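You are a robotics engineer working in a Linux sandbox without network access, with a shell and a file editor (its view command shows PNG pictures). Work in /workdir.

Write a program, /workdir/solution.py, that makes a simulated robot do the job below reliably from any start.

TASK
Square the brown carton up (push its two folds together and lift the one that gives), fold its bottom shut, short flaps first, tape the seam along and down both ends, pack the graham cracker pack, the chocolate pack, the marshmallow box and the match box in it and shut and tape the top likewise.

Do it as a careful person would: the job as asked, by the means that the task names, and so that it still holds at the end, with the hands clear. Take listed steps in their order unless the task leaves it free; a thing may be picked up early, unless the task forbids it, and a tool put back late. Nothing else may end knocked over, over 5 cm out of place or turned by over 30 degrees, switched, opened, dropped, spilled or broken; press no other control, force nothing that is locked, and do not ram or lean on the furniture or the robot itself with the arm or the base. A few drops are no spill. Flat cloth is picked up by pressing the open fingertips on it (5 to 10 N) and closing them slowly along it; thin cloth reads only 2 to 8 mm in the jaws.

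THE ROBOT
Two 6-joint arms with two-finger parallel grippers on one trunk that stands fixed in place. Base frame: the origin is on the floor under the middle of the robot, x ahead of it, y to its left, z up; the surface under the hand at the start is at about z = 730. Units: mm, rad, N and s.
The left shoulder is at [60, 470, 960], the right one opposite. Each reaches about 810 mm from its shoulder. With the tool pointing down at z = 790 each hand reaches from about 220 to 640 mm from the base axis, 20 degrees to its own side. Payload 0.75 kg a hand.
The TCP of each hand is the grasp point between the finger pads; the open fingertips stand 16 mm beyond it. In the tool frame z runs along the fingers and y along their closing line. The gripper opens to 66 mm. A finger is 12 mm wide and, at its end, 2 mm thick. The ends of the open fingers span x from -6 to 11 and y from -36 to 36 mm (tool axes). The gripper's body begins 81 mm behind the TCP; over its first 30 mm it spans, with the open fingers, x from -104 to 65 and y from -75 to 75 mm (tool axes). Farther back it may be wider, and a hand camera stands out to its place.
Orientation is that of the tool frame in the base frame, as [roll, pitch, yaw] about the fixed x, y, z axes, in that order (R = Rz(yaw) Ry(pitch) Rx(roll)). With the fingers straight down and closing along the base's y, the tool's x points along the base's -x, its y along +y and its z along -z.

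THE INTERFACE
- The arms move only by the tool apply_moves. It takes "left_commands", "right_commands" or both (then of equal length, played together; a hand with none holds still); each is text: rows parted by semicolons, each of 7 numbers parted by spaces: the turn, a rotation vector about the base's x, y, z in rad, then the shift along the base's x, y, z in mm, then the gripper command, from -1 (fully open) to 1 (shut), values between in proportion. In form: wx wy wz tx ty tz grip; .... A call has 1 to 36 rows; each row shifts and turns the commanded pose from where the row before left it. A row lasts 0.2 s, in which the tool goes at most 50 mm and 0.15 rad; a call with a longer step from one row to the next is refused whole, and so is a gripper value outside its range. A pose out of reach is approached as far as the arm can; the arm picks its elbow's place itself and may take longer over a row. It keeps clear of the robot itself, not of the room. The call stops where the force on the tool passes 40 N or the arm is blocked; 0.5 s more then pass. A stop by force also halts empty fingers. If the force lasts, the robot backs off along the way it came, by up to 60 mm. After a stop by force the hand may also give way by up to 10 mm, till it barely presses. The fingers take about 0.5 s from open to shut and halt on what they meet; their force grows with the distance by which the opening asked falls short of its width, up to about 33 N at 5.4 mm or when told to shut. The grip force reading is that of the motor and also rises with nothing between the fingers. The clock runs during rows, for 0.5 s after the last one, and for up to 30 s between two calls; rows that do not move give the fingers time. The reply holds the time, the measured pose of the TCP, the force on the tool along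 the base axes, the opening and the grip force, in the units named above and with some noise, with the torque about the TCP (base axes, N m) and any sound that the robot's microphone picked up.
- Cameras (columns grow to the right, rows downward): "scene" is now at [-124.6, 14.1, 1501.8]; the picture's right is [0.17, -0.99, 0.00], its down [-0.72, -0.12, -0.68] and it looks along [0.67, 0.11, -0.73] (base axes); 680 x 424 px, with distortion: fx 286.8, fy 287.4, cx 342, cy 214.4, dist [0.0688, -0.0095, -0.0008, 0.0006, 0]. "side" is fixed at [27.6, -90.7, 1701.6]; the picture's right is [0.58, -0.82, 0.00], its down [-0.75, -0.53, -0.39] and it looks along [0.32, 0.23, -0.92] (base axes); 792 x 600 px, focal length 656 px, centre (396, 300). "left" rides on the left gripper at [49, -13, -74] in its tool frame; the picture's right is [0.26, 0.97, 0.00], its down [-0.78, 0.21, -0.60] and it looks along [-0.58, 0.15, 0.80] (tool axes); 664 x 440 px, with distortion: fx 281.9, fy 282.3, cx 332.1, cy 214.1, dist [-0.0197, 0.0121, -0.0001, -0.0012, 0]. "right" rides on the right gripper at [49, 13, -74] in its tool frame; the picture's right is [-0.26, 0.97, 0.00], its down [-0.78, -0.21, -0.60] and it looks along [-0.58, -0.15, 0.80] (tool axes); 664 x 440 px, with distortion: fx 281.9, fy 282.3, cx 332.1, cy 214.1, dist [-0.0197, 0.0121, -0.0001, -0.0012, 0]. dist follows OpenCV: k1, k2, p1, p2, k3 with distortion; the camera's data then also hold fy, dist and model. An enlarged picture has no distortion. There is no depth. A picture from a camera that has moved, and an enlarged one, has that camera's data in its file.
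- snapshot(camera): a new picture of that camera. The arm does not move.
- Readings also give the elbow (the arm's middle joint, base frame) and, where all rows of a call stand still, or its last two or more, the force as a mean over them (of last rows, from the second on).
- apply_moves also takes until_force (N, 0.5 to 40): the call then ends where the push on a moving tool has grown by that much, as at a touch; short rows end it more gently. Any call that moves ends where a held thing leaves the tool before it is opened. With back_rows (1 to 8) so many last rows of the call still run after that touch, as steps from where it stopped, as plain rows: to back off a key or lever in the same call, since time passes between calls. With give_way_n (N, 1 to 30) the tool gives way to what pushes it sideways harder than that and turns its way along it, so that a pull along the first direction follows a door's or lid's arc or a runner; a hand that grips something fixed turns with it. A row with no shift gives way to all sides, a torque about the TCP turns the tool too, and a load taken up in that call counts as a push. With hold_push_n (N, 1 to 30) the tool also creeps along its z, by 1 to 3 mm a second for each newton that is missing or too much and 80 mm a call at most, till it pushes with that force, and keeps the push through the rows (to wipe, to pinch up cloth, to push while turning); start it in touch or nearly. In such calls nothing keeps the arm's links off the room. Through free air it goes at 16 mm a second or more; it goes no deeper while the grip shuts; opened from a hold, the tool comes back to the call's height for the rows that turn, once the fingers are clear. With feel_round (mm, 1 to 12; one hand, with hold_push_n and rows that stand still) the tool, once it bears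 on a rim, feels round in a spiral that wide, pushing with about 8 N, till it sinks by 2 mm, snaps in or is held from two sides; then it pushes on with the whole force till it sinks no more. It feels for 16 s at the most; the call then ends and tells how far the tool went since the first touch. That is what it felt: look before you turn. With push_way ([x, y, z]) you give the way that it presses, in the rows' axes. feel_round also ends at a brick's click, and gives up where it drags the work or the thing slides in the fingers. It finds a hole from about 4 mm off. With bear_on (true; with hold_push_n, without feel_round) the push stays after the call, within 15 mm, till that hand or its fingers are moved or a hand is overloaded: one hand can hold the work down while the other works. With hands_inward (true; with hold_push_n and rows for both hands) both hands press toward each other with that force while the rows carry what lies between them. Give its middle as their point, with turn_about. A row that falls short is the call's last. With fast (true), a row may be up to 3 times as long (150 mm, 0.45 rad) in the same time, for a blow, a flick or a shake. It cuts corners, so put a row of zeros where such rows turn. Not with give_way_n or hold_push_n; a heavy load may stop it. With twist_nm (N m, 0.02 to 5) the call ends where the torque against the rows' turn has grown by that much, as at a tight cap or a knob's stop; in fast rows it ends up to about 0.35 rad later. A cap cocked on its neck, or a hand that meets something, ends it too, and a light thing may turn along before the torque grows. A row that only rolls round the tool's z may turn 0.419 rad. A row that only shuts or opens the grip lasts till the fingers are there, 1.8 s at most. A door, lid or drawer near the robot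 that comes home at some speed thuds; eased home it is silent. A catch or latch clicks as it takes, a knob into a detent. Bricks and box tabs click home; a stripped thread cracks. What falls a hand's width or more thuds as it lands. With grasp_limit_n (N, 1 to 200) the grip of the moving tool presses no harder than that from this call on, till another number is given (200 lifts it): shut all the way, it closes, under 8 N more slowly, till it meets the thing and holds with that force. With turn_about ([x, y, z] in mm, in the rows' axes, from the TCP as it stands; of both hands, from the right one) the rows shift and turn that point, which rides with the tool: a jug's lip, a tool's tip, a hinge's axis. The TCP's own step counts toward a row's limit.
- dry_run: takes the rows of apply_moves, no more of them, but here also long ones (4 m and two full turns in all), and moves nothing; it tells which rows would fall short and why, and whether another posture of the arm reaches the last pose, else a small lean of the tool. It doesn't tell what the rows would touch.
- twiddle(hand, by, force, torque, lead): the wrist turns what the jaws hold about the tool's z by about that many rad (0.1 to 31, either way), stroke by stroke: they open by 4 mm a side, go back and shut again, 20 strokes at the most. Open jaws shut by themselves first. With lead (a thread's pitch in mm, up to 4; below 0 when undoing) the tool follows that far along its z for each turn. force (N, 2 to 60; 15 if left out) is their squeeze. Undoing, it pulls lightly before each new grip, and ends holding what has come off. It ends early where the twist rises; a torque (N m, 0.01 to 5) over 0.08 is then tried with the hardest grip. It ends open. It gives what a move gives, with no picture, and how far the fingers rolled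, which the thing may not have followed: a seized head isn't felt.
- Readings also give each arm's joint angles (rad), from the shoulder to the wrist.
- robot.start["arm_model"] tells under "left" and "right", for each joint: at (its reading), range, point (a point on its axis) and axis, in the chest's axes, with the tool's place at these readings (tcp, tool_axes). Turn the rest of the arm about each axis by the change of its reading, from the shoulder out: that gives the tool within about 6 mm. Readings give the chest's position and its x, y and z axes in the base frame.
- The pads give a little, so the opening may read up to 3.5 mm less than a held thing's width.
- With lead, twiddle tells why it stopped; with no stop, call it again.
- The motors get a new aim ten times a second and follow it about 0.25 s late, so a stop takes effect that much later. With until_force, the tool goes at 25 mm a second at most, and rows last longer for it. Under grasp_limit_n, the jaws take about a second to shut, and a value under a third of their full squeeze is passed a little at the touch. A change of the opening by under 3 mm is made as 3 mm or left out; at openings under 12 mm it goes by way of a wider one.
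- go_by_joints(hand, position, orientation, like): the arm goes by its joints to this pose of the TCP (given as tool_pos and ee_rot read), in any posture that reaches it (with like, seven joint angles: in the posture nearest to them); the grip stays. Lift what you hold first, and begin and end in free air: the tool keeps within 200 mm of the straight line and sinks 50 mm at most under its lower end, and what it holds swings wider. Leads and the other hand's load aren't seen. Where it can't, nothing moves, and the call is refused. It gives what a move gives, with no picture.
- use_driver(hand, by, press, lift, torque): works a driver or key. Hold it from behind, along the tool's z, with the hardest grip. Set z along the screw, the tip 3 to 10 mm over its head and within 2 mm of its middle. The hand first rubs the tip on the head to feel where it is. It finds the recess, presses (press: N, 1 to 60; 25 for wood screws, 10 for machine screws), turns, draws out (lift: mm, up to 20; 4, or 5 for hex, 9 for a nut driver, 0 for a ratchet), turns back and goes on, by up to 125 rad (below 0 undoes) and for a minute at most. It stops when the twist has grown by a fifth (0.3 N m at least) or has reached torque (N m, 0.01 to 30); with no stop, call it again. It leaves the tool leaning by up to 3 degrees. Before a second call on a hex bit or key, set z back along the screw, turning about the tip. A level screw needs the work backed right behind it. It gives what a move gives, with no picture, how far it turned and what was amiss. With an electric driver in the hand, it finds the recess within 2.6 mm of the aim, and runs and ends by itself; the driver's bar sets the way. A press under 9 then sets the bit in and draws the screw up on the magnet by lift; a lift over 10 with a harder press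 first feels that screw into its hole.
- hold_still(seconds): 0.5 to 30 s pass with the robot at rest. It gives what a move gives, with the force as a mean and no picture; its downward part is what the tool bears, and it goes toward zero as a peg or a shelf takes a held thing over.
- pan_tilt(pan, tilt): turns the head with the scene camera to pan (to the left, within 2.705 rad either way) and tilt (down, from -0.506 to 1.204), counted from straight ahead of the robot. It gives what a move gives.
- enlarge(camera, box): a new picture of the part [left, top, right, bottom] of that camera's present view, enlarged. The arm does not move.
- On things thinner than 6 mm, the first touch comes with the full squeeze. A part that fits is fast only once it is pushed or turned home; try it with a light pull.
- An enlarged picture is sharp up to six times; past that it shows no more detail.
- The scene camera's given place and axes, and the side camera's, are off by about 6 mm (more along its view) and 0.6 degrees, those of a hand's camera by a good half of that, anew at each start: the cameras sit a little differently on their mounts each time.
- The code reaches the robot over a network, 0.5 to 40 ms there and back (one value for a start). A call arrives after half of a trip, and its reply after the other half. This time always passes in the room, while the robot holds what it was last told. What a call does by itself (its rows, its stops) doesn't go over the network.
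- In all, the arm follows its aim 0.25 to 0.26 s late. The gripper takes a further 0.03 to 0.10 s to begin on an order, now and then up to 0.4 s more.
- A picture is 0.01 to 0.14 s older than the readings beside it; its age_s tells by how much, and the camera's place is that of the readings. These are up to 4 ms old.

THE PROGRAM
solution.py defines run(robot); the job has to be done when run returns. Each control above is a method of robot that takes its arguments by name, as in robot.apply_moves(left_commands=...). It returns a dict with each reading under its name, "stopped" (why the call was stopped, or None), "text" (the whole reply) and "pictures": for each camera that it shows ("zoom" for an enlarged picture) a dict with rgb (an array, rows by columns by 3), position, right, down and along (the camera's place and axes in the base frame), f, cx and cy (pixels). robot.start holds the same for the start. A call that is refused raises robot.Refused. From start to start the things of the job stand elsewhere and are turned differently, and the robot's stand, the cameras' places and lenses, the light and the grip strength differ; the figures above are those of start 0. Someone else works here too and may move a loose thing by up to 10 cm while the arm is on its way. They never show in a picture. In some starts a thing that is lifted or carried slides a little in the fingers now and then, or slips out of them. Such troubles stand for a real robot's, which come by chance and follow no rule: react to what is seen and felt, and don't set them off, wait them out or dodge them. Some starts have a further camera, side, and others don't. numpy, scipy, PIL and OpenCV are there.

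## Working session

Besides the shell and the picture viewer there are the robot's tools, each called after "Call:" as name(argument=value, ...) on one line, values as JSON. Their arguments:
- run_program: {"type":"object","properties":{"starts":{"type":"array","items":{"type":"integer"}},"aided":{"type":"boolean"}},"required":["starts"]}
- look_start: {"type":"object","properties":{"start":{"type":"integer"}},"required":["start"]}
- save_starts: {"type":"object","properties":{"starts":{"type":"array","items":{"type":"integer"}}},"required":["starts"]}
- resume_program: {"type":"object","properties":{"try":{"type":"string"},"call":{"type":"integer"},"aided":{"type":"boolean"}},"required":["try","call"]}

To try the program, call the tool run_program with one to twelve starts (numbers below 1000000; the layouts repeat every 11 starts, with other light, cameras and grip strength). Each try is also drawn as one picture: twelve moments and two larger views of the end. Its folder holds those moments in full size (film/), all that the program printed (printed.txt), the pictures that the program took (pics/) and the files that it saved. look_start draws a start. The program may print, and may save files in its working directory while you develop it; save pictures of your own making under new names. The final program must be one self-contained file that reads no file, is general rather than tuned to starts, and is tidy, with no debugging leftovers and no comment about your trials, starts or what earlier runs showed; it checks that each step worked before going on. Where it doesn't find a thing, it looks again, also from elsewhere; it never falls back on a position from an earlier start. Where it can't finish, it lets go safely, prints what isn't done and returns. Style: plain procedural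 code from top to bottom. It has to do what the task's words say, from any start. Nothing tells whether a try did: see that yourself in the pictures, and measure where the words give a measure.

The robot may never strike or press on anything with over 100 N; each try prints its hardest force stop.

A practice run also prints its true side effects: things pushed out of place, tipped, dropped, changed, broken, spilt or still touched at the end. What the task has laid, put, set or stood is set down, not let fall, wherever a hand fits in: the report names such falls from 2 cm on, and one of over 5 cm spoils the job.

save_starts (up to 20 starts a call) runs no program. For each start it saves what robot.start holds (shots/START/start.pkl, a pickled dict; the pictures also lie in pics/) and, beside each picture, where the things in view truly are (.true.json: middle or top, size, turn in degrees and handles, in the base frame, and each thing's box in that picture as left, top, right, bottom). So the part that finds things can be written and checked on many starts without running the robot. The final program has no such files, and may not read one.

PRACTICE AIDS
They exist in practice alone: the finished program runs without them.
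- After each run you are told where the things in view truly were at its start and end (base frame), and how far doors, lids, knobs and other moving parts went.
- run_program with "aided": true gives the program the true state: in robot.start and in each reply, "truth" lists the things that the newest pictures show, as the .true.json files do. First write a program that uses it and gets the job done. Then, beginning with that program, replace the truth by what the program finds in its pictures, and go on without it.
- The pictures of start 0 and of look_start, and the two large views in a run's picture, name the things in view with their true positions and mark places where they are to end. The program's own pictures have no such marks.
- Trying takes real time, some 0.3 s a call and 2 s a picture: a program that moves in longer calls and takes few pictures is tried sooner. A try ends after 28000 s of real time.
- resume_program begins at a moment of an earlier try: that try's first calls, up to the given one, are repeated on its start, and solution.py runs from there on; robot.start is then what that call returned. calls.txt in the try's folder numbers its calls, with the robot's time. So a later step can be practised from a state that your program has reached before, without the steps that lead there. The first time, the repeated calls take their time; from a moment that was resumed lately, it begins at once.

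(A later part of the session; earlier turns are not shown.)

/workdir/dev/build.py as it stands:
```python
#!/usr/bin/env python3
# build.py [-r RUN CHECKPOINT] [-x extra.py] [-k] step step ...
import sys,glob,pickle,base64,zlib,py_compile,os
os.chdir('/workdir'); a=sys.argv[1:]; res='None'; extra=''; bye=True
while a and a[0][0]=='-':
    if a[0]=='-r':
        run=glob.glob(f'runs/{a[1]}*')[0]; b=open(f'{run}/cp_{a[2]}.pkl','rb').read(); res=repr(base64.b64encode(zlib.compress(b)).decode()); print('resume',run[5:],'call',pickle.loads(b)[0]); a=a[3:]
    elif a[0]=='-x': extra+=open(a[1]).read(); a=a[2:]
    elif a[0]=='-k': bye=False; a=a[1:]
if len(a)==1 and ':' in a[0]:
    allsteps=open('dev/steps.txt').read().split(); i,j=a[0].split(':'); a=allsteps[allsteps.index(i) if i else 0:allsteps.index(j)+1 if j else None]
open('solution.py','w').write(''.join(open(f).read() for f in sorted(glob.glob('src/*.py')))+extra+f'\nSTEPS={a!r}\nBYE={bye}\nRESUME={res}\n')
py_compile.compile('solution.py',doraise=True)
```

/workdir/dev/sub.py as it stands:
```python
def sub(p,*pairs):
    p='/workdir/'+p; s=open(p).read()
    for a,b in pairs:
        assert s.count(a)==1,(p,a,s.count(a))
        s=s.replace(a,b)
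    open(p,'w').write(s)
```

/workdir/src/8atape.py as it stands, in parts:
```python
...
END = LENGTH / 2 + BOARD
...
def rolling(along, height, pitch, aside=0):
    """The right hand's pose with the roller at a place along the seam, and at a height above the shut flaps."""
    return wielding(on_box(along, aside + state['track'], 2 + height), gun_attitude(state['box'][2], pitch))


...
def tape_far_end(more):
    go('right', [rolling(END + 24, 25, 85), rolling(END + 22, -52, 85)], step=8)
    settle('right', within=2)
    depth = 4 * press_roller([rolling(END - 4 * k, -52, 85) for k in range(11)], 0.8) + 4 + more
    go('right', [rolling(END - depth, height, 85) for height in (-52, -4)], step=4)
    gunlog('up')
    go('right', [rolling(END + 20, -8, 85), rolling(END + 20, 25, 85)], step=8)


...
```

View /workdir/pics/m.png

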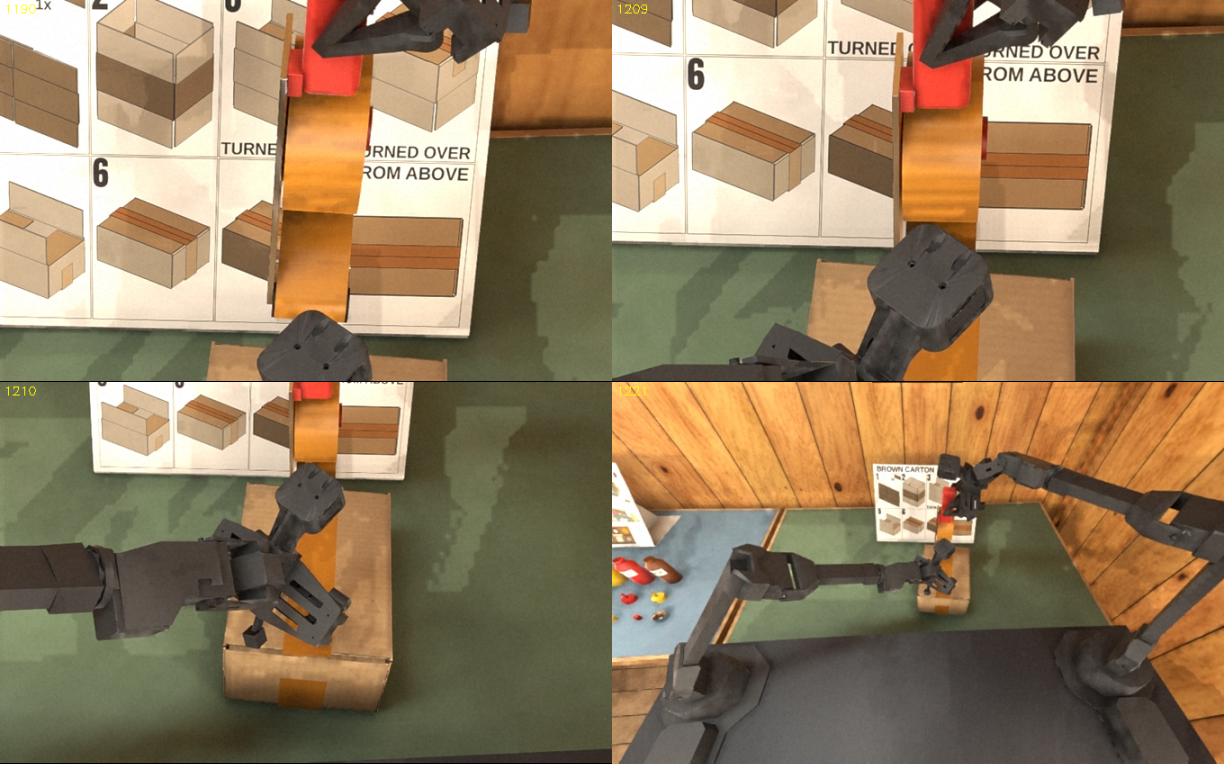

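```bash
cd /workdir; python3 - <<'E'
exec(open('/workdir/dev/sub.py').read())
sub('src/8atape.py',("[rolling(END + 20, -8, 85), rolling(END + 20, 25, 85)]","[rolling(END + 20, -8, 80), rolling(END + 20, 25, 76)]"))
E
python3 dev/build.py : ; python3 -W ignore dev/mock.py all 2>&1 | grep -v tight | cut -c1-200; df -h /workdir | tail -1
```

```text
0 ok 471 moves 1098.3 s
1 ok 455 moves 1065.3 s
2 ok 492 moves 1122.6 s
3 ok 470 moves 1073.8 s
4 ok 470 moves 1084.2 s
5 ok 461 moves 1068.5 s
6 ok 456 moves 1056.0 s
7 ok 456 moves 1063.8 s
8 ok 441 moves 1046.9 s
9 ok 457 moves 1056.1 s
10 ok 455 moves 1055.3 s
/dev/vda        252G  3.2G   79G   4% /
```

Call:
run_program(starts=[49,27,47,55,56,57,58,59,60,61,62,63], aided=true)

```text
start 49: the program ran to its end; ended at 1420 s after 861 calls; force stops 0; side effects: none; picture: runs/104_start49/film.png
truly, at the start (base frame, mm): brown carton middle [420.0, 32.0, 732.0], turned -80.0 degrees; graham cracker pack middle [233.0, 279.0, 750.0], turned -79.0 degrees; brown carton inside top [376.0, 24.0, 813.0], turned -80.0 degrees; chocolate pack middle [334.0, 307.0, 743.0], turned -88.0 degrees; marshmallow box middle [490.0, 386.0, 751.0], turned -136.0 degrees; match box middle [454.0, 224.0, 743.0], turned 7.0 degrees; brown carton front bottom flap middle [330.0, 15.0, 732.0], turned to 0.0 degrees (shut 90.0, open 0.0); brown carton left bottom flap middle [328.0, 51.0, 738.0], turned to 0.0 degrees (shut 90.0, open 0.0); brown carton back bottom flap middle [359.0, -142.0, 741.0], turned to 0.0 degrees (shut 90.0, open 0.0); brown carton left wall middle [414.0, 66.0, 738.0], turned to 2.0 degrees (shut 90.0, open 0.0); brown carton back wall middle [449.0, -125.0, 741.0], turned to 178.0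 degrees (shut 90.0, open 0.0); brown carton left top flap middle [500.0, 82.0, 738.0], turned to 0.0 degrees (shut 90.0, open 0.0); brown carton front top flap middle [510.0, 49.0, 732.0], turned to 0.0 degrees (shut 90.0, open 0.0); brown carton back top flap middle [539.0, -109.0, 741.0], turned to 0.0 degrees (shut 90.0, open 0.0)
truly, at the end (base frame, mm): brown carton middle [416.0, -40.0, 782.0], turned -10.0 degrees; graham cracker pack middle [406.0, -126.0, 753.0], turned -98.0 degrees; brown carton inside top [403.0, -121.0, 738.0], turned -10.0 degrees; chocolate pack middle [337.0, -107.0, 750.0], turned -100.0 degrees; marshmallow box middle [407.0, -124.0, 794.0], turned -98.0 degrees; match box middle [480.0, -121.0, 750.0], turned -99.0 degrees; red tape gun middle [441.0, -365.0, 759.0], turned 32.0 degrees; brown carton back wall middle [391.0, -202.0, 782.0], turned to 91.0 degrees (shut 90.0, open 0.0); brown carton back top flap middle [398.0, -162.0, 833.0], turned to 90.3 degrees (shut 90.0, open 0.0)
truly, parts that move: brown carton front bottom flap turns from 90 (shut) to 0 (open) degrees: 0 at the start, -1 to 90.3 on the way, 90 at the end; brown carton left bottom flap turns from 90 (shut) to 0 (open) degrees: 0 at the start, 0 to 143.9 on the way, 89.7 at the end; brown carton back bottom flap turns from 90 (shut) to 0 (open) degrees: 0 at the start, -14.6 to 90.3 on the way, 90 at the end; brown carton left wall turns from 90 (shut) to 0 (open) degrees: 2 at the start, 2 to 135 on the way, 89 at the end; brown carton back wall turns from 90 (shut) to 0 (open) degrees: 178 at the start, 45 to 178 on the way, 91 at the end; brown carton left top flap turns from 90 (shut) to 0 (open) degrees: 0 at the start, 0 to 143.1 on the way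, 90 at the end; brown carton front top flap turns from 90 (shut) to 0 (open) degrees: 0 at the start, -90.8 to 90.3 on the way, 90.3 at the end; brown carton back top flap turns from 90 (shut) to 0 (open) degrees: 0 at the start, -91.3 to 90.3 on the way, 90.3 at the end
Trying again, as the graham cracker pack slipped from the fingers.

start 27: the program ran to its end; ended at 1584 s after 919 calls; force stops 0; side effects: none; picture: runs/104_start27/film.png
truly, at the start (base frame, mm): brown carton middle [420.0, 32.0, 732.0], turned -80.0 degrees; graham cracker pack middle [233.0, 279.0, 750.0], turned -79.0 degrees; brown carton inside top [376.0, 24.0, 813.0], turned -80.0 degrees; chocolate pack middle [334.0, 307.0, 743.0], turned -88.0 degrees; marshmallow box middle [490.0, 386.0, 751.0], turned -136.0 degrees; match box middle [454.0, 224.0, 743.0], turned 7.0 degrees; brown carton front bottom flap middle [330.0, 15.0, 732.0], turned to 0.0 degrees (shut 90.0, open 0.0); brown carton left bottom flap middle [328.0, 51.0, 738.0], turned to 0.0 degrees (shut 90.0, open 0.0); brown carton left wall middle [414.0, 66.0, 738.0], turned to 2.0 degrees (shut 90.0, open 0.0); brown carton back bottom flap middle [359.0, -142.0, 741.0], turned to 0.0 degrees (shut 90.0, open 0.0); brown carton back wall middle [449.0, -125.0, 741.0], turned to 178.0 degrees (shut 90.0, open 0.0); brown carton left top flap middle [500.0, 82.0, 738.0], turned to 0.0 degrees (shut 90.0, open 0.0); brown carton front top flap middle [510.0, 49.0, 732.0], turned to 0.0 degrees (shut 90.0, open 0.0); brown carton back top flap middle [539.0, -109.0, 741.0], turned to 0.0 degrees (shut 90.0, open 0.0); red tape gun middle [438.0, -366.0, 759.0], turned 33.0 degrees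; leaflet middle [742.0, -72.0, 863.0], turned -95.0 degrees
truly, at the end (base frame, mm): brown carton middle [430.0, -40.0, 782.0], turned -11.0 degrees; graham cracker pack middle [416.0, -126.0, 753.0], turned -100.0 degrees; chocolate pack middle [349.0, -105.0, 750.0], turned -101.0 degrees; marshmallow box middle [415.0, -123.0, 794.0], turned -100.0 degrees; match box middle [485.0, -128.0, 750.0], turned 82.0 degrees; red tape gun middle [438.0, -366.0, 759.0], turned 34.0 degrees; brown carton back wall middle [403.0, -201.0, 782.0], turned to 90.9 degrees (shut 90.0, open 0.0); brown carton back top flap middle [410.0, -161.0, 833.0], turned to 90.3 degrees (shut 90.0, open 0.0)
truly, parts that move: brown carton front bottom flap turns from 90 (shut) to 0 (open) degrees: 0 at the start, 0 to 90.3 on the way, 90 at the end; brown carton left bottom flap turns from 90 (shut) to 0 (open) degrees: 0 at the start, 0 to 144.2 on the way, 89.7 at the end; brown carton left wall turns from 90 (shut) to 0 (open) degrees: 2 at the start, 2 to 135 on the way, 89.1 at the end; brown carton back bottom flap turns from 90 (shut) to 0 (open) degrees: 0 at the start, -13.8 to 90.3 on the way, 90 at the end; brown carton back wall turns from 90 (shut) to 0 (open) degrees: 178 at the start, 45 to 178 on the way, 90.9 at the end; brown carton left top flap turns from 90 (shut) to 0 (open) degrees: 0 at the start, 0 to 142.4 on the way, 90 at the end; brown carton front top flap turns from 90 (shut) to 0 (open) degrees: 0 at the start, -91.8 to 90.3 on the way, 90.3 at the end; brown carton back top flap turns from 90 (shut) to 0 (open) degrees: 0 at the start, -88 to 90.3 on the way, 90.3 at the end
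Taping again, as a part of the seam is bare.

start 47: the program ran to its end; ended at 1411 s after 879 calls; force stops 0; side effects: none; picture: runs/104_start47/film.png
truly, at the start (base frame, mm): brown carton middle [389.0, -9.0, 732.0], turned -66.0 degrees; graham cracker pack middle [323.0, 296.0, 750.0], turned -99.0 degrees; brown carton inside top [348.0, -27.0, 813.0], turned -66.0 degrees; chocolate pack middle [413.0, 215.0, 743.0], turned -90.0 degrees; marshmallow box middle [534.0, 270.0, 751.0], turned -111.0 degrees; match box middle [585.0, 124.0, 743.0], turned 83.0 degrees; brown carton front bottom flap middle [305.0, -46.0, 732.0], turned to 0.0 degrees (shut 90.0, open 0.0); brown carton left bottom flap middle [295.0, -12.0, 738.0], turned to 0.0 degrees (shut 90.0, open 0.0); brown carton left wall middle [374.0, 23.0, 738.0], turned to 2.0 degrees (shut 90.0, open 0.0); brown carton back bottom flap middle [371.0, -192.0, 741.0], turned to 0.0 degrees (shut 90.0, open 0.0); brown carton back wall middle [454.0, -155.0, 741.0], turned to 178.0 degrees (shut 90.0, open 0.0); brown carton left top flap middle [454.0, 59.0, 738.0], turned to 0.0 degrees (shut 90.0, open 0.0); brown carton front top flap middle [472.0, 29.0, 732.0], turned to 0.0 degrees (shut 90.0, open 0.0); brown carton back top flap middle [538.0, -117.0, 741.0], turned to 0.0 degrees (shut 90.0, open 0.0); red tape gun middle [582.0, -378.0, 759.0], turned 32.0 degrees
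truly, at the end (base frame, mm): brown carton middle [419.0, -33.0, 782.0], turned -11.0 degrees; graham cracker pack middle [402.0, -119.0, 753.0], turned -100.0 degrees; chocolate pack middle [335.0, -97.0, 750.0], turned -100.0 degrees; marshmallow box middle [401.0, -117.0, 794.0], turned -100.0 degrees; match box middle [474.0, -120.0, 750.0], turned -99.0 degrees; brown carton back wall middle [391.0, -194.0, 782.0], turned to 91.2 degrees (shut 90.0, open 0.0); brown carton back top flap middle [399.0, -154.0, 833.0], turned to 90.3 degrees (shut 90.0, open 0.0)
truly, parts that move: brown carton front bottom flap turns from 90 (shut) to 0 (open) degrees: 0 at the start, 0 to 90.3 on the way, 90 at the end; brown carton left bottom flap turns from 90 (shut) to 0 (open) degrees: 0 at the start, 0 to 144.1 on the way, 89.7 at the end; brown carton left wall turns from 90 (shut) to 0 (open) degrees: 2 at the start, 2 to 135 on the way, 88.8 at the end; brown carton back bottom flap turns from 90 (shut) to 0 (open) degrees: 0 at the start, -14.5 to 90.3 on the way, 90 at the end; brown carton back wall turns from 90 (shut) to 0 (open) degrees: 178 at the start, 45 to 178 on the way, 91.2 at the end; brown carton left top flap turns from 90 (shut) to 0 (open) degrees: 0 at the start, 0 to 143.4 on the way, 90 at the end; brown carton front top flap turns from 90 (shut) to 0 (open) degrees: 0 at the start, -92 to 90.3 on the way, 90.3 at the end; brown carton back top flap turns from 90 (shut) to 0 (open) degrees: 0 at the start, -89.9 to 90.3 on the way, 90.3 at the end
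Trying again, as the fingers missed their grip.

start 55: the program ran to its end; ended at 1497 s after 946 calls; force stops 0; side effects: none; picture: runs/104_start55/film.png
truly, at the start (base frame, mm): brown carton middle [384.0, -29.0, 732.0], turned -94.0 degrees; graham cracker pack middle [295.0, 337.0, 750.0], turned -72.0 degrees; brown carton inside top [340.0, -26.0, 813.0], turned -94.0 degrees; chocolate pack middle [383.0, 172.0, 743.0], turned -79.0 degrees; marshmallow box middle [476.0, 308.0, 751.0], turned -150.0 degrees; match box middle [539.0, 140.0, 743.0], turned 140.0 degrees; brown carton front bottom flap middle [293.0, -23.0, 732.0], turned to 0.0 degrees (shut 90.0, open 0.0); brown carton back wall middle [373.0, -188.0, 741.0], turned to 178.0 degrees (shut 90.0, open 0.0); brown carton left wall middle [386.0, 6.0, 738.0], turned to 2.0 degrees (shut 90.0, open 0.0); brown carton back bottom flap middle [282.0, -182.0, 741.0], turned to 0.0 degrees (shut 90.0, open 0.0); brown carton left bottom flap middle [299.0, 12.0, 738.0], turned to 0.0 degrees (shut 90.0, open 0.0); brown carton front top flap middle [475.0, -35.0, 732.0], turned to 0.0 degrees (shut 90.0, open 0.0); brown carton left top flap middle [474.0, 0.0, 738.0], turned to 0.0 degrees (shut 90.0, open 0.0); brown carton back top flap middle [464.0, -195.0, 741.0], turned to 0.0 degrees (shut 90.0, open 0.0); leaflet middle [728.0, -8.0, 863.0], turned -90.0 degrees
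truly, at the end (base frame, mm): brown carton middle [410.0, -45.0, 782.0], turned -12.0 degrees; graham cracker pack middle [394.0, -129.0, 753.0], turned -100.0 degrees; brown carton inside top [393.0, -125.0, 738.0], turned -12.0 degrees; chocolate pack middle [328.0, -115.0, 750.0], turned -102.0 degrees; marshmallow box middle [398.0, -122.0, 794.0], turned 80.0 degrees; match box middle [465.0, -138.0, 750.0], turned 80.0 degrees; red tape gun middle [476.0, -450.0, 759.0], turned 14.0 degrees; brown carton back wall middle [377.0, -205.0, 782.0], turned to 90.1 degrees (shut 90.0, open 0.0); brown carton back top flap middle [385.0, -165.0, 833.0], turned to 90.3 degrees (shut 90.0, open 0.0)
truly, parts that move: brown carton front bottom flap turns from 90 (shut) to 0 (open) degrees: 0 at the start, 0 to 90.3 on the way, 90 at the end; brown carton back wall turns from 90 (shut) to 0 (open) degrees: 178 at the start, 45 to 178 on the way, 90.1 at the end; brown carton left wall turns from 90 (shut) to 0 (open) degrees: 2 at the start, 2 to 135 on the way, 89.9 at the end; brown carton back bottom flap turns from 90 (shut) to 0 (open) degrees: 0 at the start, -14.5 to 90.3 on the way, 90 at the end; brown carton left bottom flap turns from 90 (shut) to 0 (open) degrees: 0 at the start, 0 to 143.5 on the way, 89.7 at the end; brown carton front top flap turns from 90 (shut) to 0 (open) degrees: 0 at the start, -89.6 to 90.3 on the way, 90.2 at the end; brown carton left top flap turns from 90 (shut) to 0 (open) degrees: 0 at the start, 0 to 142.7 on the way, 90 at the end; brown carton back top flap turns from 90 (shut) to 0 (open) degrees: 0 at the start, -94 to 90.3 on the way, 90.3 at the end

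start 56: the program ran to its end; ended at 1417 s after 861 calls; force stops 0; side effects: none; picture: runs/104_start56/film.png
truly, at the start (base frame, mm): brown carton middle [377.0, 23.0, 732.0], turned -57.0 degrees; graham cracker pack middle [358.0, 307.0, 750.0], turned 100.0 degrees; brown carton inside top [339.0, -1.0, 813.0], turned -57.0 degrees; chocolate pack middle [549.0, 248.0, 743.0], turned -86.0 degrees; marshmallow box middle [448.0, 300.0, 751.0], turned -83.0 degrees; match box middle [658.0, 205.0, 743.0], turned 140.0 degrees; brown carton left bottom flap middle [284.0, 5.0, 738.0], turned to 0.0 degrees (shut 90.0, open 0.0); brown carton front bottom flap middle [300.0, -26.0, 732.0], turned to 0.0 degrees (shut 90.0, open 0.0); brown carton left wall middle [358.0, 53.0, 738.0], turned to 2.0 degrees (shut 90.0, open 0.0); brown carton back bottom flap middle [387.0, -161.0, 741.0], turned to 0.0 degrees (shut 90.0, open 0.0); brown carton left top flap middle [431.0, 100.0, 738.0], turned to 0.0 degrees (shut 90.0, open 0.0); brown carton back wall middle [463.0, -111.0, 741.0], turned to 178.0 degrees (shut 90.0, open 0.0); brown carton front top flap middle [453.0, 73.0, 732.0], turned to 0.0 degrees (shut 90.0, open 0.0); brown carton back top flap middle [540.0, -62.0, 741.0], turned to 0.0 degrees (shut 90.0, open 0.0)
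truly, at the end (base frame, mm): brown carton middle [413.0, -31.0, 782.0], turned -11.0 degrees; graham cracker pack middle [396.0, -113.0, 753.0], turned 79.0 degrees; brown carton inside top [397.0, -111.0, 738.0], turned -11.0 degrees; chocolate pack middle [331.0, -92.0, 750.0], turned -101.0 degrees; marshmallow box middle [396.0, -114.0, 794.0], turned -101.0 degrees; match box middle [466.0, -129.0, 750.0], turned 79.0 degrees; red tape gun middle [408.0, -368.0, 759.0], turned 14.0 degrees
truly, parts that move: brown carton left bottom flap turns from 90 (shut) to 0 (open) degrees: 0 at the start, 0 to 143.4 on the way, 89.7 at the end; brown carton front bottom flap turns from 90 (shut) to 0 (open) degrees: 0 at the start, 0 to 90.3 on the way, 90 at the end; brown carton left wall turns from 90 (shut) to 0 (open) degrees: 2 at the start, 2 to 135 on the way, 90.3 at the end; brown carton back bottom flap turns from 90 (shut) to 0 (open) degrees: 0 at the start, -14.5 to 90.3 on the way, 90 at the end; brown carton left top flap turns from 90 (shut) to 0 (open) degrees: 0 at the start, 0 to 143 on the way, 90 at the end; brown carton back wall turns from 90 (shut) to 0 (open) degrees: 178 at the start, 45 to 178 on the way, 89.7 at the end; brown carton front top flap turns from 90 (shut) to 0 (open) degrees: 0 at the start, -91.1 to 90.3 on the way, 90.2 at the end; brown carton back top flap turns from 90 (shut) to 0 (open) degrees: 0 at the start, -95.5 to 90.3 on the way, 90.3 at the end

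start 57: the program ran to its end; ended at 1635 s after 1043 calls; force stops 0; side effects: none; picture: runs/104_start57/film.png
truly, at the start (base frame, mm): brown carton middle [439.0, -80.0, 732.0], turned -119.0 degrees; graham cracker pack middle [489.0, 311.0, 750.0], turned 13.0 degrees; brown carton inside top [400.0, -59.0, 813.0], turned -119.0 degrees; chocolate pack middle [403.0, 165.0, 743.0], turned -96.0 degrees; marshmallow box middle [642.0, 262.0, 751.0], turned 76.0 degrees; match box middle [525.0, 90.0, 743.0], turned -6.0 degrees; brown carton front bottom flap middle [359.0, -36.0, 732.0], turned to 0.0 degrees (shut 90.0, open 0.0); brown carton left bottom flap middle [379.0, -7.0, 738.0], turned to 0.0 degrees (shut 90.0, open 0.0); brown carton left wall middle [456.0, -49.0, 738.0], turned to 2.0 degrees (shut 90.0, open 0.0); brown carton back bottom flap middle [283.0, -177.0, 741.0], turned to 0.0 degrees (shut 90.0, open 0.0); brown carton back wall middle [363.0, -221.0, 741.0], turned to 178.0 degrees (shut 90.0, open 0.0); brown carton right bottom flap middle [269.0, -210.0, 735.0], turned to -0.0 degrees (shut 90.0, open 0.0); brown carton left top flap middle [533.0, -91.0, 738.0], turned to 0.0 degrees (shut 90.0, open 0.0); brown carton front top flap middle [519.0, -124.0, 732.0], turned to 0.0 degrees (shut 90.0, open 0.0); brown carton back top flap middle [443.0, -264.0, 741.0], turned to 0.0 degrees (shut 90.0, open 0.0); leaflet middle [726.0, -72.0, 863.0], turned -96.0 degrees
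truly, at the end (base frame, mm): brown carton middle [418.0, -45.0, 782.0], turned -11.0 degrees; graham cracker pack middle [404.0, -124.0, 753.0], turned -101.0 degrees; brown carton inside top [403.0, -126.0, 738.0], turned -11.0 degrees; chocolate pack middle [333.0, -119.0, 750.0], turned -101.0 degrees; marshmallow box middle [404.0, -124.0, 794.0], turned -101.0 degrees; match box middle [474.0, -136.0, 750.0], turned -101.0 degrees; red tape gun middle [462.0, -403.0, 759.0], turned 15.0 degrees; brown carton back wall middle [387.0, -206.0, 782.0], turned to 90.0 degrees (shut 90.0, open 0.0); brown carton back top flap middle [395.0, -166.0, 833.0], turned to 90.3 degrees (shut 90.0, open 0.0)
truly, parts that move: brown carton front bottom flap turns from 90 (shut) to 0 (open) degrees: 0 at the start, 0 to 90.3 on the way, 90 at the end; brown carton left bottom flap turns from 90 (shut) to 0 (open) degrees: 0 at the start, 0 to 143.8 on the way, 89.7 at the end; brown carton left wall turns from 90 (shut) to 0 (open) degrees: 2 at the start, 2 to 135 on the way, 90 at the end; brown carton back bottom flap turns from 90 (shut) to 0 (open) degrees: 0 at the start, -14.4 to 90.3 on the way, 90 at the end; brown carton back wall turns from 90 (shut) to 0 (open) degrees: 178 at the start, 45 to 178 on the way, 90 at the end; brown carton right bottom flap turns from 90 (shut) to 0 (open) degrees: -0 at the start, -0 to 143 on the way, 89.7 at the end; brown carton left top flap turns from 90 (shut) to 0 (open) degrees: 0 at the start, 0 to 142.9 on the way, 90 at the end; brown carton front top flap turns from 90 (shut) to 0 (open) degrees: 0 at the start, -89.2 to 90.3 on the way, 90.3 at the end
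Taping again, as the tape gun slipped.
Trying again, as the graham cracker pack slipped from the fingers.
Trying again, as the marshmallow box slipped from the fingers.
Taping again, as the tape gun slipped.

start 58: the program ran to its end; ended at 1427 s after 871 calls; force stops 0; side effects: none; picture: runs/104_start58/film.png
truly, at the start (base frame, mm): brown carton middle [389.0, -9.0, 732.0], turned -66.0 degrees; graham cracker pack middle [323.0, 296.0, 750.0], turned -99.0 degrees; brown carton inside top [348.0, -27.0, 813.0], turned -66.0 degrees; chocolate pack middle [413.0, 215.0, 743.0], turned -90.0 degrees; marshmallow box middle [534.0, 270.0, 751.0], turned -111.0 degrees; match box middle [585.0, 124.0, 743.0], turned 83.0 degrees; brown carton left bottom flap middle [295.0, -12.0, 738.0], turned to 0.0 degrees (shut 90.0, open 0.0); brown carton front bottom flap middle [305.0, -46.0, 732.0], turned to 0.0 degrees (shut 90.0, open 0.0); brown carton left wall middle [374.0, 23.0, 738.0], turned to 2.0 degrees (shut 90.0, open 0.0); brown carton back bottom flap middle [371.0, -192.0, 741.0], turned to 0.0 degrees (shut 90.0, open 0.0); brown carton back wall middle [454.0, -155.0, 741.0], turned to 178.0 degrees (shut 90.0, open 0.0); brown carton left top flap middle [454.0, 59.0, 738.0], turned to 0.0 degrees (shut 90.0, open 0.0); brown carton front top flap middle [472.0, 29.0, 732.0], turned to 0.0 degrees (shut 90.0, open 0.0); brown carton back top flap middle [538.0, -117.0, 741.0], turned to 0.0 degrees (shut 90.0, open 0.0)
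truly, at the end (base frame, mm): brown carton middle [425.0, -39.0, 782.0], turned -10.0 degrees; graham cracker pack middle [413.0, -120.0, 753.0], turned -100.0 degrees; brown carton inside top [410.0, -120.0, 738.0], turned -10.0 degrees; chocolate pack middle [345.0, -110.0, 750.0], turned -99.0 degrees; marshmallow box middle [412.0, -120.0, 794.0], turned -99.0 degrees; match box middle [481.0, -133.0, 750.0], turned 79.0 degrees; brown carton back wall middle [397.0, -200.0, 782.0], turned to 90.8 degrees (shut 90.0, open 0.0); brown carton back top flap middle [405.0, -160.0, 833.0], turned to 90.3 degrees (shut 90.0, open 0.0)
truly, parts that move: brown carton left bottom flap turns from 90 (shut) to 0 (open) degrees: 0 at the start, 0 to 144.3 on the way, 89.7 at the end; brown carton front bottom flap turns from 90 (shut) to 0 (open) degrees: 0 at the start, 0 to 90.3 on the way, 90 at the end; brown carton left wall turns from 90 (shut) to 0 (open) degrees: 2 at the start, 2 to 135 on the way, 89.2 at the end; brown carton back bottom flap turns from 90 (shut) to 0 (open) degrees: 0 at the start, -14.3 to 90.3 on the way, 90 at the end; brown carton back wall turns from 90 (shut) to 0 (open) degrees: 178 at the start, 45 to 178 on the way, 90.8 at the end; brown carton left top flap turns from 90 (shut) to 0 (open) degrees: 0 at the start, 0 to 142.6 on the way, 90 at the end; brown carton front top flap turns from 90 (shut) to 0 (open) degrees: 0 at the start, -90.5 to 90.3 on the way, 90.3 at the end; brown carton back top flap turns from 90 (shut) to 0 (open) degrees: 0 at the start, -89.1 to 90.3 on the way, 90.3 at the end

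start 59: the program ran to its end; ended at 1634 s after 975 calls; force stops 0; side effects: none; picture: runs/104_start59/film.png
truly, at the start (base frame, mm): brown carton middle [400.0, -4.0, 732.0], turned -88.0 degrees; graham cracker pack middle [306.0, 280.0, 750.0], turned -117.0 degrees; brown carton inside top [355.0, -5.0, 813.0], turned -88.0 degrees; chocolate pack middle [407.0, 206.0, 743.0], turned -97.0 degrees; marshmallow box middle [530.0, 290.0, 751.0], turned 20.0 degrees; match box middle [576.0, 170.0, 743.0], turned 37.0 degrees; brown carton left bottom flap middle [311.0, 28.0, 738.0], turned to 0.0 degrees (shut 90.0, open 0.0); brown carton front bottom flap middle [309.0, -7.0, 732.0], turned to 0.0 degrees (shut 90.0, open 0.0); brown carton left wall middle [399.0, 31.0, 738.0], turned to 2.0 degrees (shut 90.0, open 0.0); brown carton back bottom flap middle [315.0, -167.0, 741.0], turned to 0.0 degrees (shut 90.0, open 0.0); brown carton back wall middle [406.0, -163.0, 741.0], turned to 178.0 degrees (shut 90.0, open 0.0); brown carton left top flap middle [486.0, 35.0, 738.0], turned to 0.0 degrees (shut 90.0, open 0.0); brown carton front top flap middle [491.0, 0.0, 732.0], turned to 0.0 degrees (shut 90.0, open 0.0); brown carton back top flap middle [498.0, -160.0, 741.0], turned to 0.0 degrees (shut 90.0, open 0.0)
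truly, at the end (base frame, mm): brown carton middle [418.0, -41.0, 782.0], turned -12.0 degrees; graham cracker pack middle [400.0, -122.0, 753.0], turned -101.0 degrees; brown carton inside top [400.0, -121.0, 738.0], turned -12.0 degrees; chocolate pack middle [332.0, -110.0, 750.0], turned -104.0 degrees; marshmallow box middle [403.0, -111.0, 794.0], turned -101.0 degrees; match box middle [471.0, -127.0, 750.0], turned -101.0 degrees; red tape gun middle [533.0, -440.0, 759.0], turned -3.0 degrees; brown carton back wall middle [385.0, -201.0, 782.0], turned to 91.0 degrees (shut 90.0, open 0.0)
truly, parts that move: brown carton left bottom flap turns from 90 (shut) to 0 (open) degrees: 0 at the start, 0 to 143.7 on the way, 89.7 at the end; brown carton front bottom flap turns from 90 (shut) to 0 (open) degrees: 0 at the start, 0 to 90.3 on the way, 90 at the end; brown carton left wall turns from 90 (shut) to 0 (open) degrees: 2 at the start, 2 to 135 on the way, 89 at the end; brown carton back bottom flap turns from 90 (shut) to 0 (open) degrees: 0 at the start, -13.8 to 90.3 on the way, 90 at the end; brown carton back wall turns from 90 (shut) to 0 (open) degrees: 178 at the start, 45 to 178 on the way, 91 at the end; brown carton left top flap turns from 90 (shut) to 0 (open) degrees: 0 at the start, 0 to 143.4 on the way, 90 at the end; brown carton front top flap turns from 90 (shut) to 0 (open) degrees: 0 at the start, -90.6 to 90.3 on the way, 90.3 at the end; brown carton back top flap turns from 90 (shut) to 0 (open) degrees: 0 at the start, -91.5 to 90.3 on the way, 90.2 at the end

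start 60: the program ran to its end; ended at 1404 s after 835 calls; force stops 0; side effects: none; picture: runs/104_start60/film.png
truly, at the start (base frame, mm): brown carton middle [420.0, 32.0, 732.0], turned -80.0 degrees; graham cracker pack middle [233.0, 279.0, 750.0], turned -79.0 degrees; brown carton inside top [376.0, 24.0, 813.0], turned -80.0 degrees; chocolate pack middle [334.0, 307.0, 743.0], turned -88.0 degrees; marshmallow box middle [490.0, 386.0, 751.0], turned -136.0 degrees; match box middle [454.0, 224.0, 743.0], turned 7.0 degrees; brown carton left bottom flap middle [328.0, 51.0, 738.0], turned to 0.0 degrees (shut 90.0, open 0.0); brown carton front bottom flap middle [330.0, 15.0, 732.0], turned to 0.0 degrees (shut 90.0, open 0.0); brown carton left wall middle [414.0, 66.0, 738.0], turned to 2.0 degrees (shut 90.0, open 0.0); brown carton back bottom flap middle [359.0, -142.0, 741.0], turned to 0.0 degrees (shut 90.0, open 0.0); brown carton back wall middle [449.0, -125.0, 741.0], turned to 178.0 degrees (shut 90.0, open 0.0); brown carton left top flap middle [500.0, 82.0, 738.0], turned to 0.0 degrees (shut 90.0, open 0.0); brown carton front top flap middle [510.0, 49.0, 732.0], turned to 0.0 degrees (shut 90.0, open 0.0); brown carton right bottom flap middle [369.0, -176.0, 735.0], turned to -0.0 degrees (shut 90.0, open 0.0); brown carton back top flap middle [539.0, -109.0, 741.0], turned to 0.0 degrees (shut 90.0, open 0.0); brown carton right top flap middle [541.0, -144.0, 735.0], turned to -0.0 degrees (shut 90.0, open 0.0)
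truly, at the end (base frame, mm): brown carton middle [420.0, -32.0, 782.0], turned -11.0 degrees; graham cracker pack middle [407.0, -119.0, 753.0], turned -101.0 degrees; brown carton inside top [404.0, -112.0, 738.0], turned -11.0 degrees; chocolate pack middle [338.0, -97.0, 750.0], turned -100.0 degrees; marshmallow box middle [404.0, -117.0, 794.0], turned -100.0 degrees; match box middle [474.0, -126.0, 750.0], turned -105.0 degrees; red tape gun middle [441.0, -367.0, 759.0], turned 33.0 degrees; brown carton back wall middle [390.0, -193.0, 782.0], turned to 90.7 degrees (shut 90.0, open 0.0); brown carton back top flap middle [398.0, -153.0, 833.0], turned to 90.3 degrees (shut 90.0, open 0.0)
truly, parts that move: brown carton left bottom flap turns from 90 (shut) to 0 (open) degrees: 0 at the start, 0 to 143.9 on the way, 89.7 at the end; brown carton front bottom flap turns from 90 (shut) to 0 (open) degrees: 0 at the start, 0 to 90.3 on the way, 90 at the end; brown carton left wall turns from 90 (shut) to 0 (open) degrees: 2 at the start, 2 to 135 on the way, 89.3 at the end; brown carton back bottom flap turns from 90 (shut) to 0 (open) degrees: 0 at the start, -14.4 to 90.3 on the way, 90 at the end; brown carton back wall turns from 90 (shut) to 0 (open) degrees: 178 at the start, 45 to 178 on the way, 90.7 at the end; brown carton left top flap turns from 90 (shut) to 0 (open) degrees: 0 at the start, 0 to 143.3 on the way, 90 at the end; brown carton front top flap turns from 90 (shut) to 0 (open) degrees: 0 at the start, -88.3 to 90.3 on the way, 90.3 at the end; brown carton right bottom flap turns from 90 (shut) to 0 (open) degrees: -0 at the start, -0 to 142.5 on the way, 89.7 at the end

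start 61: the program ran to its end; ended at 2016 s after 1234 calls; force stops 0; side effects: none; picture: runs/104_start61/film.png
truly, at the start (base frame, mm): brown carton middle [388.0, 40.0, 732.0], turned -88.0 degrees; graham cracker pack middle [253.0, 255.0, 750.0], turned -87.0 degrees; brown carton inside top [344.0, 39.0, 813.0], turned -88.0 degrees; chocolate pack middle [344.0, 247.0, 743.0], turned -94.0 degrees; marshmallow box middle [470.0, 338.0, 751.0], turned -94.0 degrees; match box middle [576.0, 254.0, 743.0], turned 98.0 degrees; brown carton back wall middle [393.0, -120.0, 741.0], turned to 178.0 degrees (shut 90.0, open 0.0); brown carton back bottom flap middle [302.0, -122.0, 741.0], turned to 0.0 degrees (shut 90.0, open 0.0); brown carton front bottom flap middle [297.0, 38.0, 732.0], turned to 0.0 degrees (shut 90.0, open 0.0); brown carton left wall middle [387.0, 75.0, 738.0], turned to 2.0 degrees (shut 90.0, open 0.0); brown carton left bottom flap middle [300.0, 73.0, 738.0], turned to 0.0 degrees (shut 90.0, open 0.0); brown carton back top flap middle [484.0, -117.0, 741.0], turned to 0.0 degrees (shut 90.0, open 0.0); brown carton front top flap middle [480.0, 43.0, 732.0], turned to 0.0 degrees (shut 90.0, open 0.0); brown carton left top flap middle [475.0, 78.0, 738.0], turned to 0.0 degrees (shut 90.0, open 0.0); red tape gun middle [417.0, -351.0, 759.0], turned 33.0 degrees; leaflet middle [698.0, -171.0, 863.0], turned -89.0 degrees
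truly, at the end (base frame, mm): brown carton middle [416.0, -51.0, 782.0], turned -10.0 degrees; graham cracker pack middle [403.0, -133.0, 753.0], turned -100.0 degrees; chocolate pack middle [336.0, -109.0, 750.0], turned -102.0 degrees; marshmallow box middle [403.0, -134.0, 794.0], turned -100.0 degrees; match box middle [473.0, -148.0, 750.0], turned 80.0 degrees; red tape gun middle [417.0, -350.0, 759.0], turned 32.0 degrees; brown carton back wall middle [388.0, -213.0, 782.0], turned to 90.1 degrees (shut 90.0, open 0.0); brown carton back top flap middle [395.0, -173.0, 833.0], turned to 90.0 degrees (shut 90.0, open 0.0)
truly, parts that move: brown carton back wall turns from 90 (shut) to 0 (open) degrees: 178 at the start, 45 to 178 on the way, 90.1 at the end; brown carton back bottom flap turns from 90 (shut) to 0 (open) degrees: 0 at the start, -13.5 to 90.3 on the way, 90 at the end; brown carton front bottom flap turns from 90 (shut) to 0 (open) degrees: 0 at the start, 0 to 90.3 on the way, 90 at the end; brown carton left wall turns from 90 (shut) to 0 (open) degrees: 2 at the start, 2 to 135 on the way, 89.9 at the end; brown carton left bottom flap turns from 90 (shut) to 0 (open) degrees: 0 at the start, 0 to 144.6 on the way, 89.7 at the end; brown carton back top flap turns from 90 (shut) to 0 (open) degrees: 0 at the start, -88.5 to 90.3 on the way, 90 at the end; brown carton front top flap turns from 90 (shut) to 0 (open) degrees: 0 at the start, -91.2 to 90.3 on the way, 90.3 at the end; brown carton left top flap turns from 90 (shut) to 0 (open) degrees: 0 at the start, 0 to 143.2 on the way, 90 at the end
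Taping again, as a part of the seam is bare.
Taping again, as a part of the seam is bare.
Taping again, as a part of the seam is bare.

start 62: the program ran to its end; ended at 1425 s after 898 calls; force stops 0; side effects: none; picture: runs/104_start62/film.png
truly, at the start (base frame, mm): brown carton middle [434.0, 16.0, 732.0], turned -99.0 degrees; graham cracker pack middle [288.0, 284.0, 750.0], turned -83.0 degrees; brown carton inside top [390.0, 23.0, 813.0], turned -99.0 degrees; chocolate pack middle [395.0, 224.0, 743.0], turned -94.0 degrees; marshmallow box middle [477.0, 292.0, 751.0], turned 84.0 degrees; match box middle [597.0, 215.0, 743.0], turned 84.0 degrees; brown carton back bottom flap middle [318.0, -127.0, 741.0], turned to 0.0 degrees (shut 90.0, open 0.0); brown carton front bottom flap middle [343.0, 31.0, 732.0], turned to 0.0 degrees (shut 90.0, open 0.0); brown carton left bottom flap middle [353.0, 65.0, 738.0], turned to 0.0 degrees (shut 90.0, open 0.0); brown carton back wall middle [408.0, -142.0, 741.0], turned to 178.0 degrees (shut 90.0, open 0.0); brown carton left wall middle [439.0, 51.0, 738.0], turned to 2.0 degrees (shut 90.0, open 0.0); brown carton right bottom flap middle [316.0, -162.0, 735.0], turned to -0.0 degrees (shut 90.0, open 0.0); brown carton back top flap middle [498.0, -156.0, 741.0], turned to 0.0 degrees (shut 90.0, open 0.0); brown carton front top flap middle [524.0, 2.0, 732.0], turned to 0.0 degrees (shut 90.0, open 0.0); brown carton left top flap middle [525.0, 37.0, 738.0], turned to 0.0 degrees (shut 90.0, open 0.0)
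truly, at the end (base frame, mm): brown carton middle [408.0, -44.0, 782.0], turned -10.0 degrees; graham cracker pack middle [397.0, -127.0, 753.0], turned -100.0 degrees; brown carton inside top [394.0, -124.0, 738.0], turned -10.0 degrees; chocolate pack middle [330.0, -114.0, 750.0], turned -102.0 degrees; marshmallow box middle [398.0, -127.0, 794.0], turned 80.0 degrees; match box middle [468.0, -132.0, 750.0], turned 82.0 degrees; red tape gun middle [491.0, -412.0, 759.0], turned 5.0 degrees; brown carton back wall middle [383.0, -205.0, 782.0], turned to 91.0 degrees (shut 90.0, open 0.0); brown carton back top flap middle [390.0, -165.0, 833.0], turned to 90.3 degrees (shut 90.0, open 0.0)
truly, parts that move: brown carton back bottom flap turns from 90 (shut) to 0 (open) degrees: 0 at the start, -15.2 to 90.3 on the way, 90 at the end; brown carton front bottom flap turns from 90 (shut) to 0 (open) degrees: 0 at the start, -0.5 to 90.3 on the way, 90 at the end; brown carton left bottom flap turns from 90 (shut) to 0 (open) degrees: 0 at the start, 0 to 143.8 on the way, 89.7 at the end; brown carton back wall turns from 90 (shut) to 0 (open) degrees: 178 at the start, 45 to 178 on the way, 91 at the end; brown carton left wall turns from 90 (shut) to 0 (open) degrees: 2 at the start, 2 to 135 on the way, 89 at the end; brown carton right bottom flap turns from 90 (shut) to 0 (open) degrees: -0 at the start, -0 to 142.3 on the way, 89.7 at the end; brown carton back top flap turns from 90 (shut) to 0 (open) degrees: 0 at the start, -94.6 to 90.3 on the way, 90.3 at the end; brown carton front top flap turns from 90 (shut) to 0 (open) degrees: 0 at the start, -89.1 to 90.3 on the way, 90.3 at the end

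start 63: the program ran to its end; ended at 1405 s after 876 calls; force stops 0; side effects: none; picture: runs/104_start63/film.png
truly, at the start (base frame, mm): brown carton middle [370.0, 19.0, 732.0], turned -68.0 degrees; graham cracker pack middle [284.0, 259.0, 750.0], turned -86.0 degrees; brown carton inside top [329.0, 2.0, 813.0], turned -68.0 degrees; chocolate pack middle [372.0, 323.0, 743.0], turned -87.0 degrees; marshmallow box middle [504.0, 303.0, 751.0], turned -97.0 degrees; match box middle [601.0, 321.0, 743.0], turned -47.0 degrees; brown carton left bottom flap middle [276.0, 18.0, 738.0], turned to 0.0 degrees (shut 90.0, open 0.0); brown carton front bottom flap middle [286.0, -16.0, 732.0], turned to 0.0 degrees (shut 90.0, open 0.0); brown carton left wall middle [357.0, 51.0, 738.0], turned to 2.0 degrees (shut 90.0, open 0.0); brown carton back bottom flap middle [347.0, -164.0, 741.0], turned to 0.0 degrees (shut 90.0, open 0.0); brown carton left top flap middle [438.0, 85.0, 738.0], turned to 0.0 degrees (shut 90.0, open 0.0); brown carton front top flap middle [455.0, 54.0, 732.0], turned to 0.0 degrees (shut 90.0, open 0.0); brown carton back wall middle [431.0, -129.0, 741.0], turned to 178.0 degrees (shut 90.0, open 0.0); brown carton back top flap middle [516.0, -94.0, 741.0], turned to 0.0 degrees (shut 90.0, open 0.0)
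truly, at the end (base frame, mm): brown carton middle [421.0, -40.0, 782.0], turned -11.0 degrees; graham cracker pack middle [406.0, -122.0, 753.0], turned -101.0 degrees; brown carton inside top [405.0, -120.0, 738.0], turned -11.0 degrees; chocolate pack middle [338.0, -112.0, 750.0], turned -102.0 degrees; marshmallow box middle [407.0, -123.0, 794.0], turned -100.0 degrees; match box middle [476.0, -128.0, 750.0], turned -100.0 degrees; red tape gun middle [412.0, -386.0, 759.0], turned -7.0 degrees; brown carton back wall middle [390.0, -200.0, 782.0], turned to 90.4 degrees (shut 90.0, open 0.0); brown carton back top flap middle [398.0, -160.0, 833.0], turned to 90.3 degrees (shut 90.0, open 0.0)
truly, parts that move: brown carton left bottom flap turns from 90 (shut) to 0 (open) degrees: 0 at the start, 0 to 144 on the way, 89.7 at the end; brown carton front bottom flap turns from 90 (shut) to 0 (open) degrees: 0 at the start, 0 to 90.3 on the way, 90 at the end; brown carton left wall turns from 90 (shut) to 0 (open) degrees: 2 at the start, 2 to 135 on the way, 89.6 at the end; brown carton back bottom flap turns from 90 (shut) to 0 (open) degrees: 0 at the start, -14.2 to 90.3 on the way, 90 at the end; brown carton left top flap turns from 90 (shut) to 0 (open) degrees: 0 at the start, 0 to 142.9 on the way, 90 at the end; brown carton front top flap turns from 90 (shut) to 0 (open) degrees: 0 at the start, -92.3 to 90.3 on the way, 90.3 at the end; brown carton back wall turns from 90 (shut) to 0 (open) degrees: 178 at the start, 45 to 178 on the way, 90.4 at the end; brown carton back top flap turns from 90 (shut) to 0 (open) degrees: 0 at the start, -92.6 to 90.3 on the way, 90.3 at the end
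Trying again, as a thing is not where it was.
```

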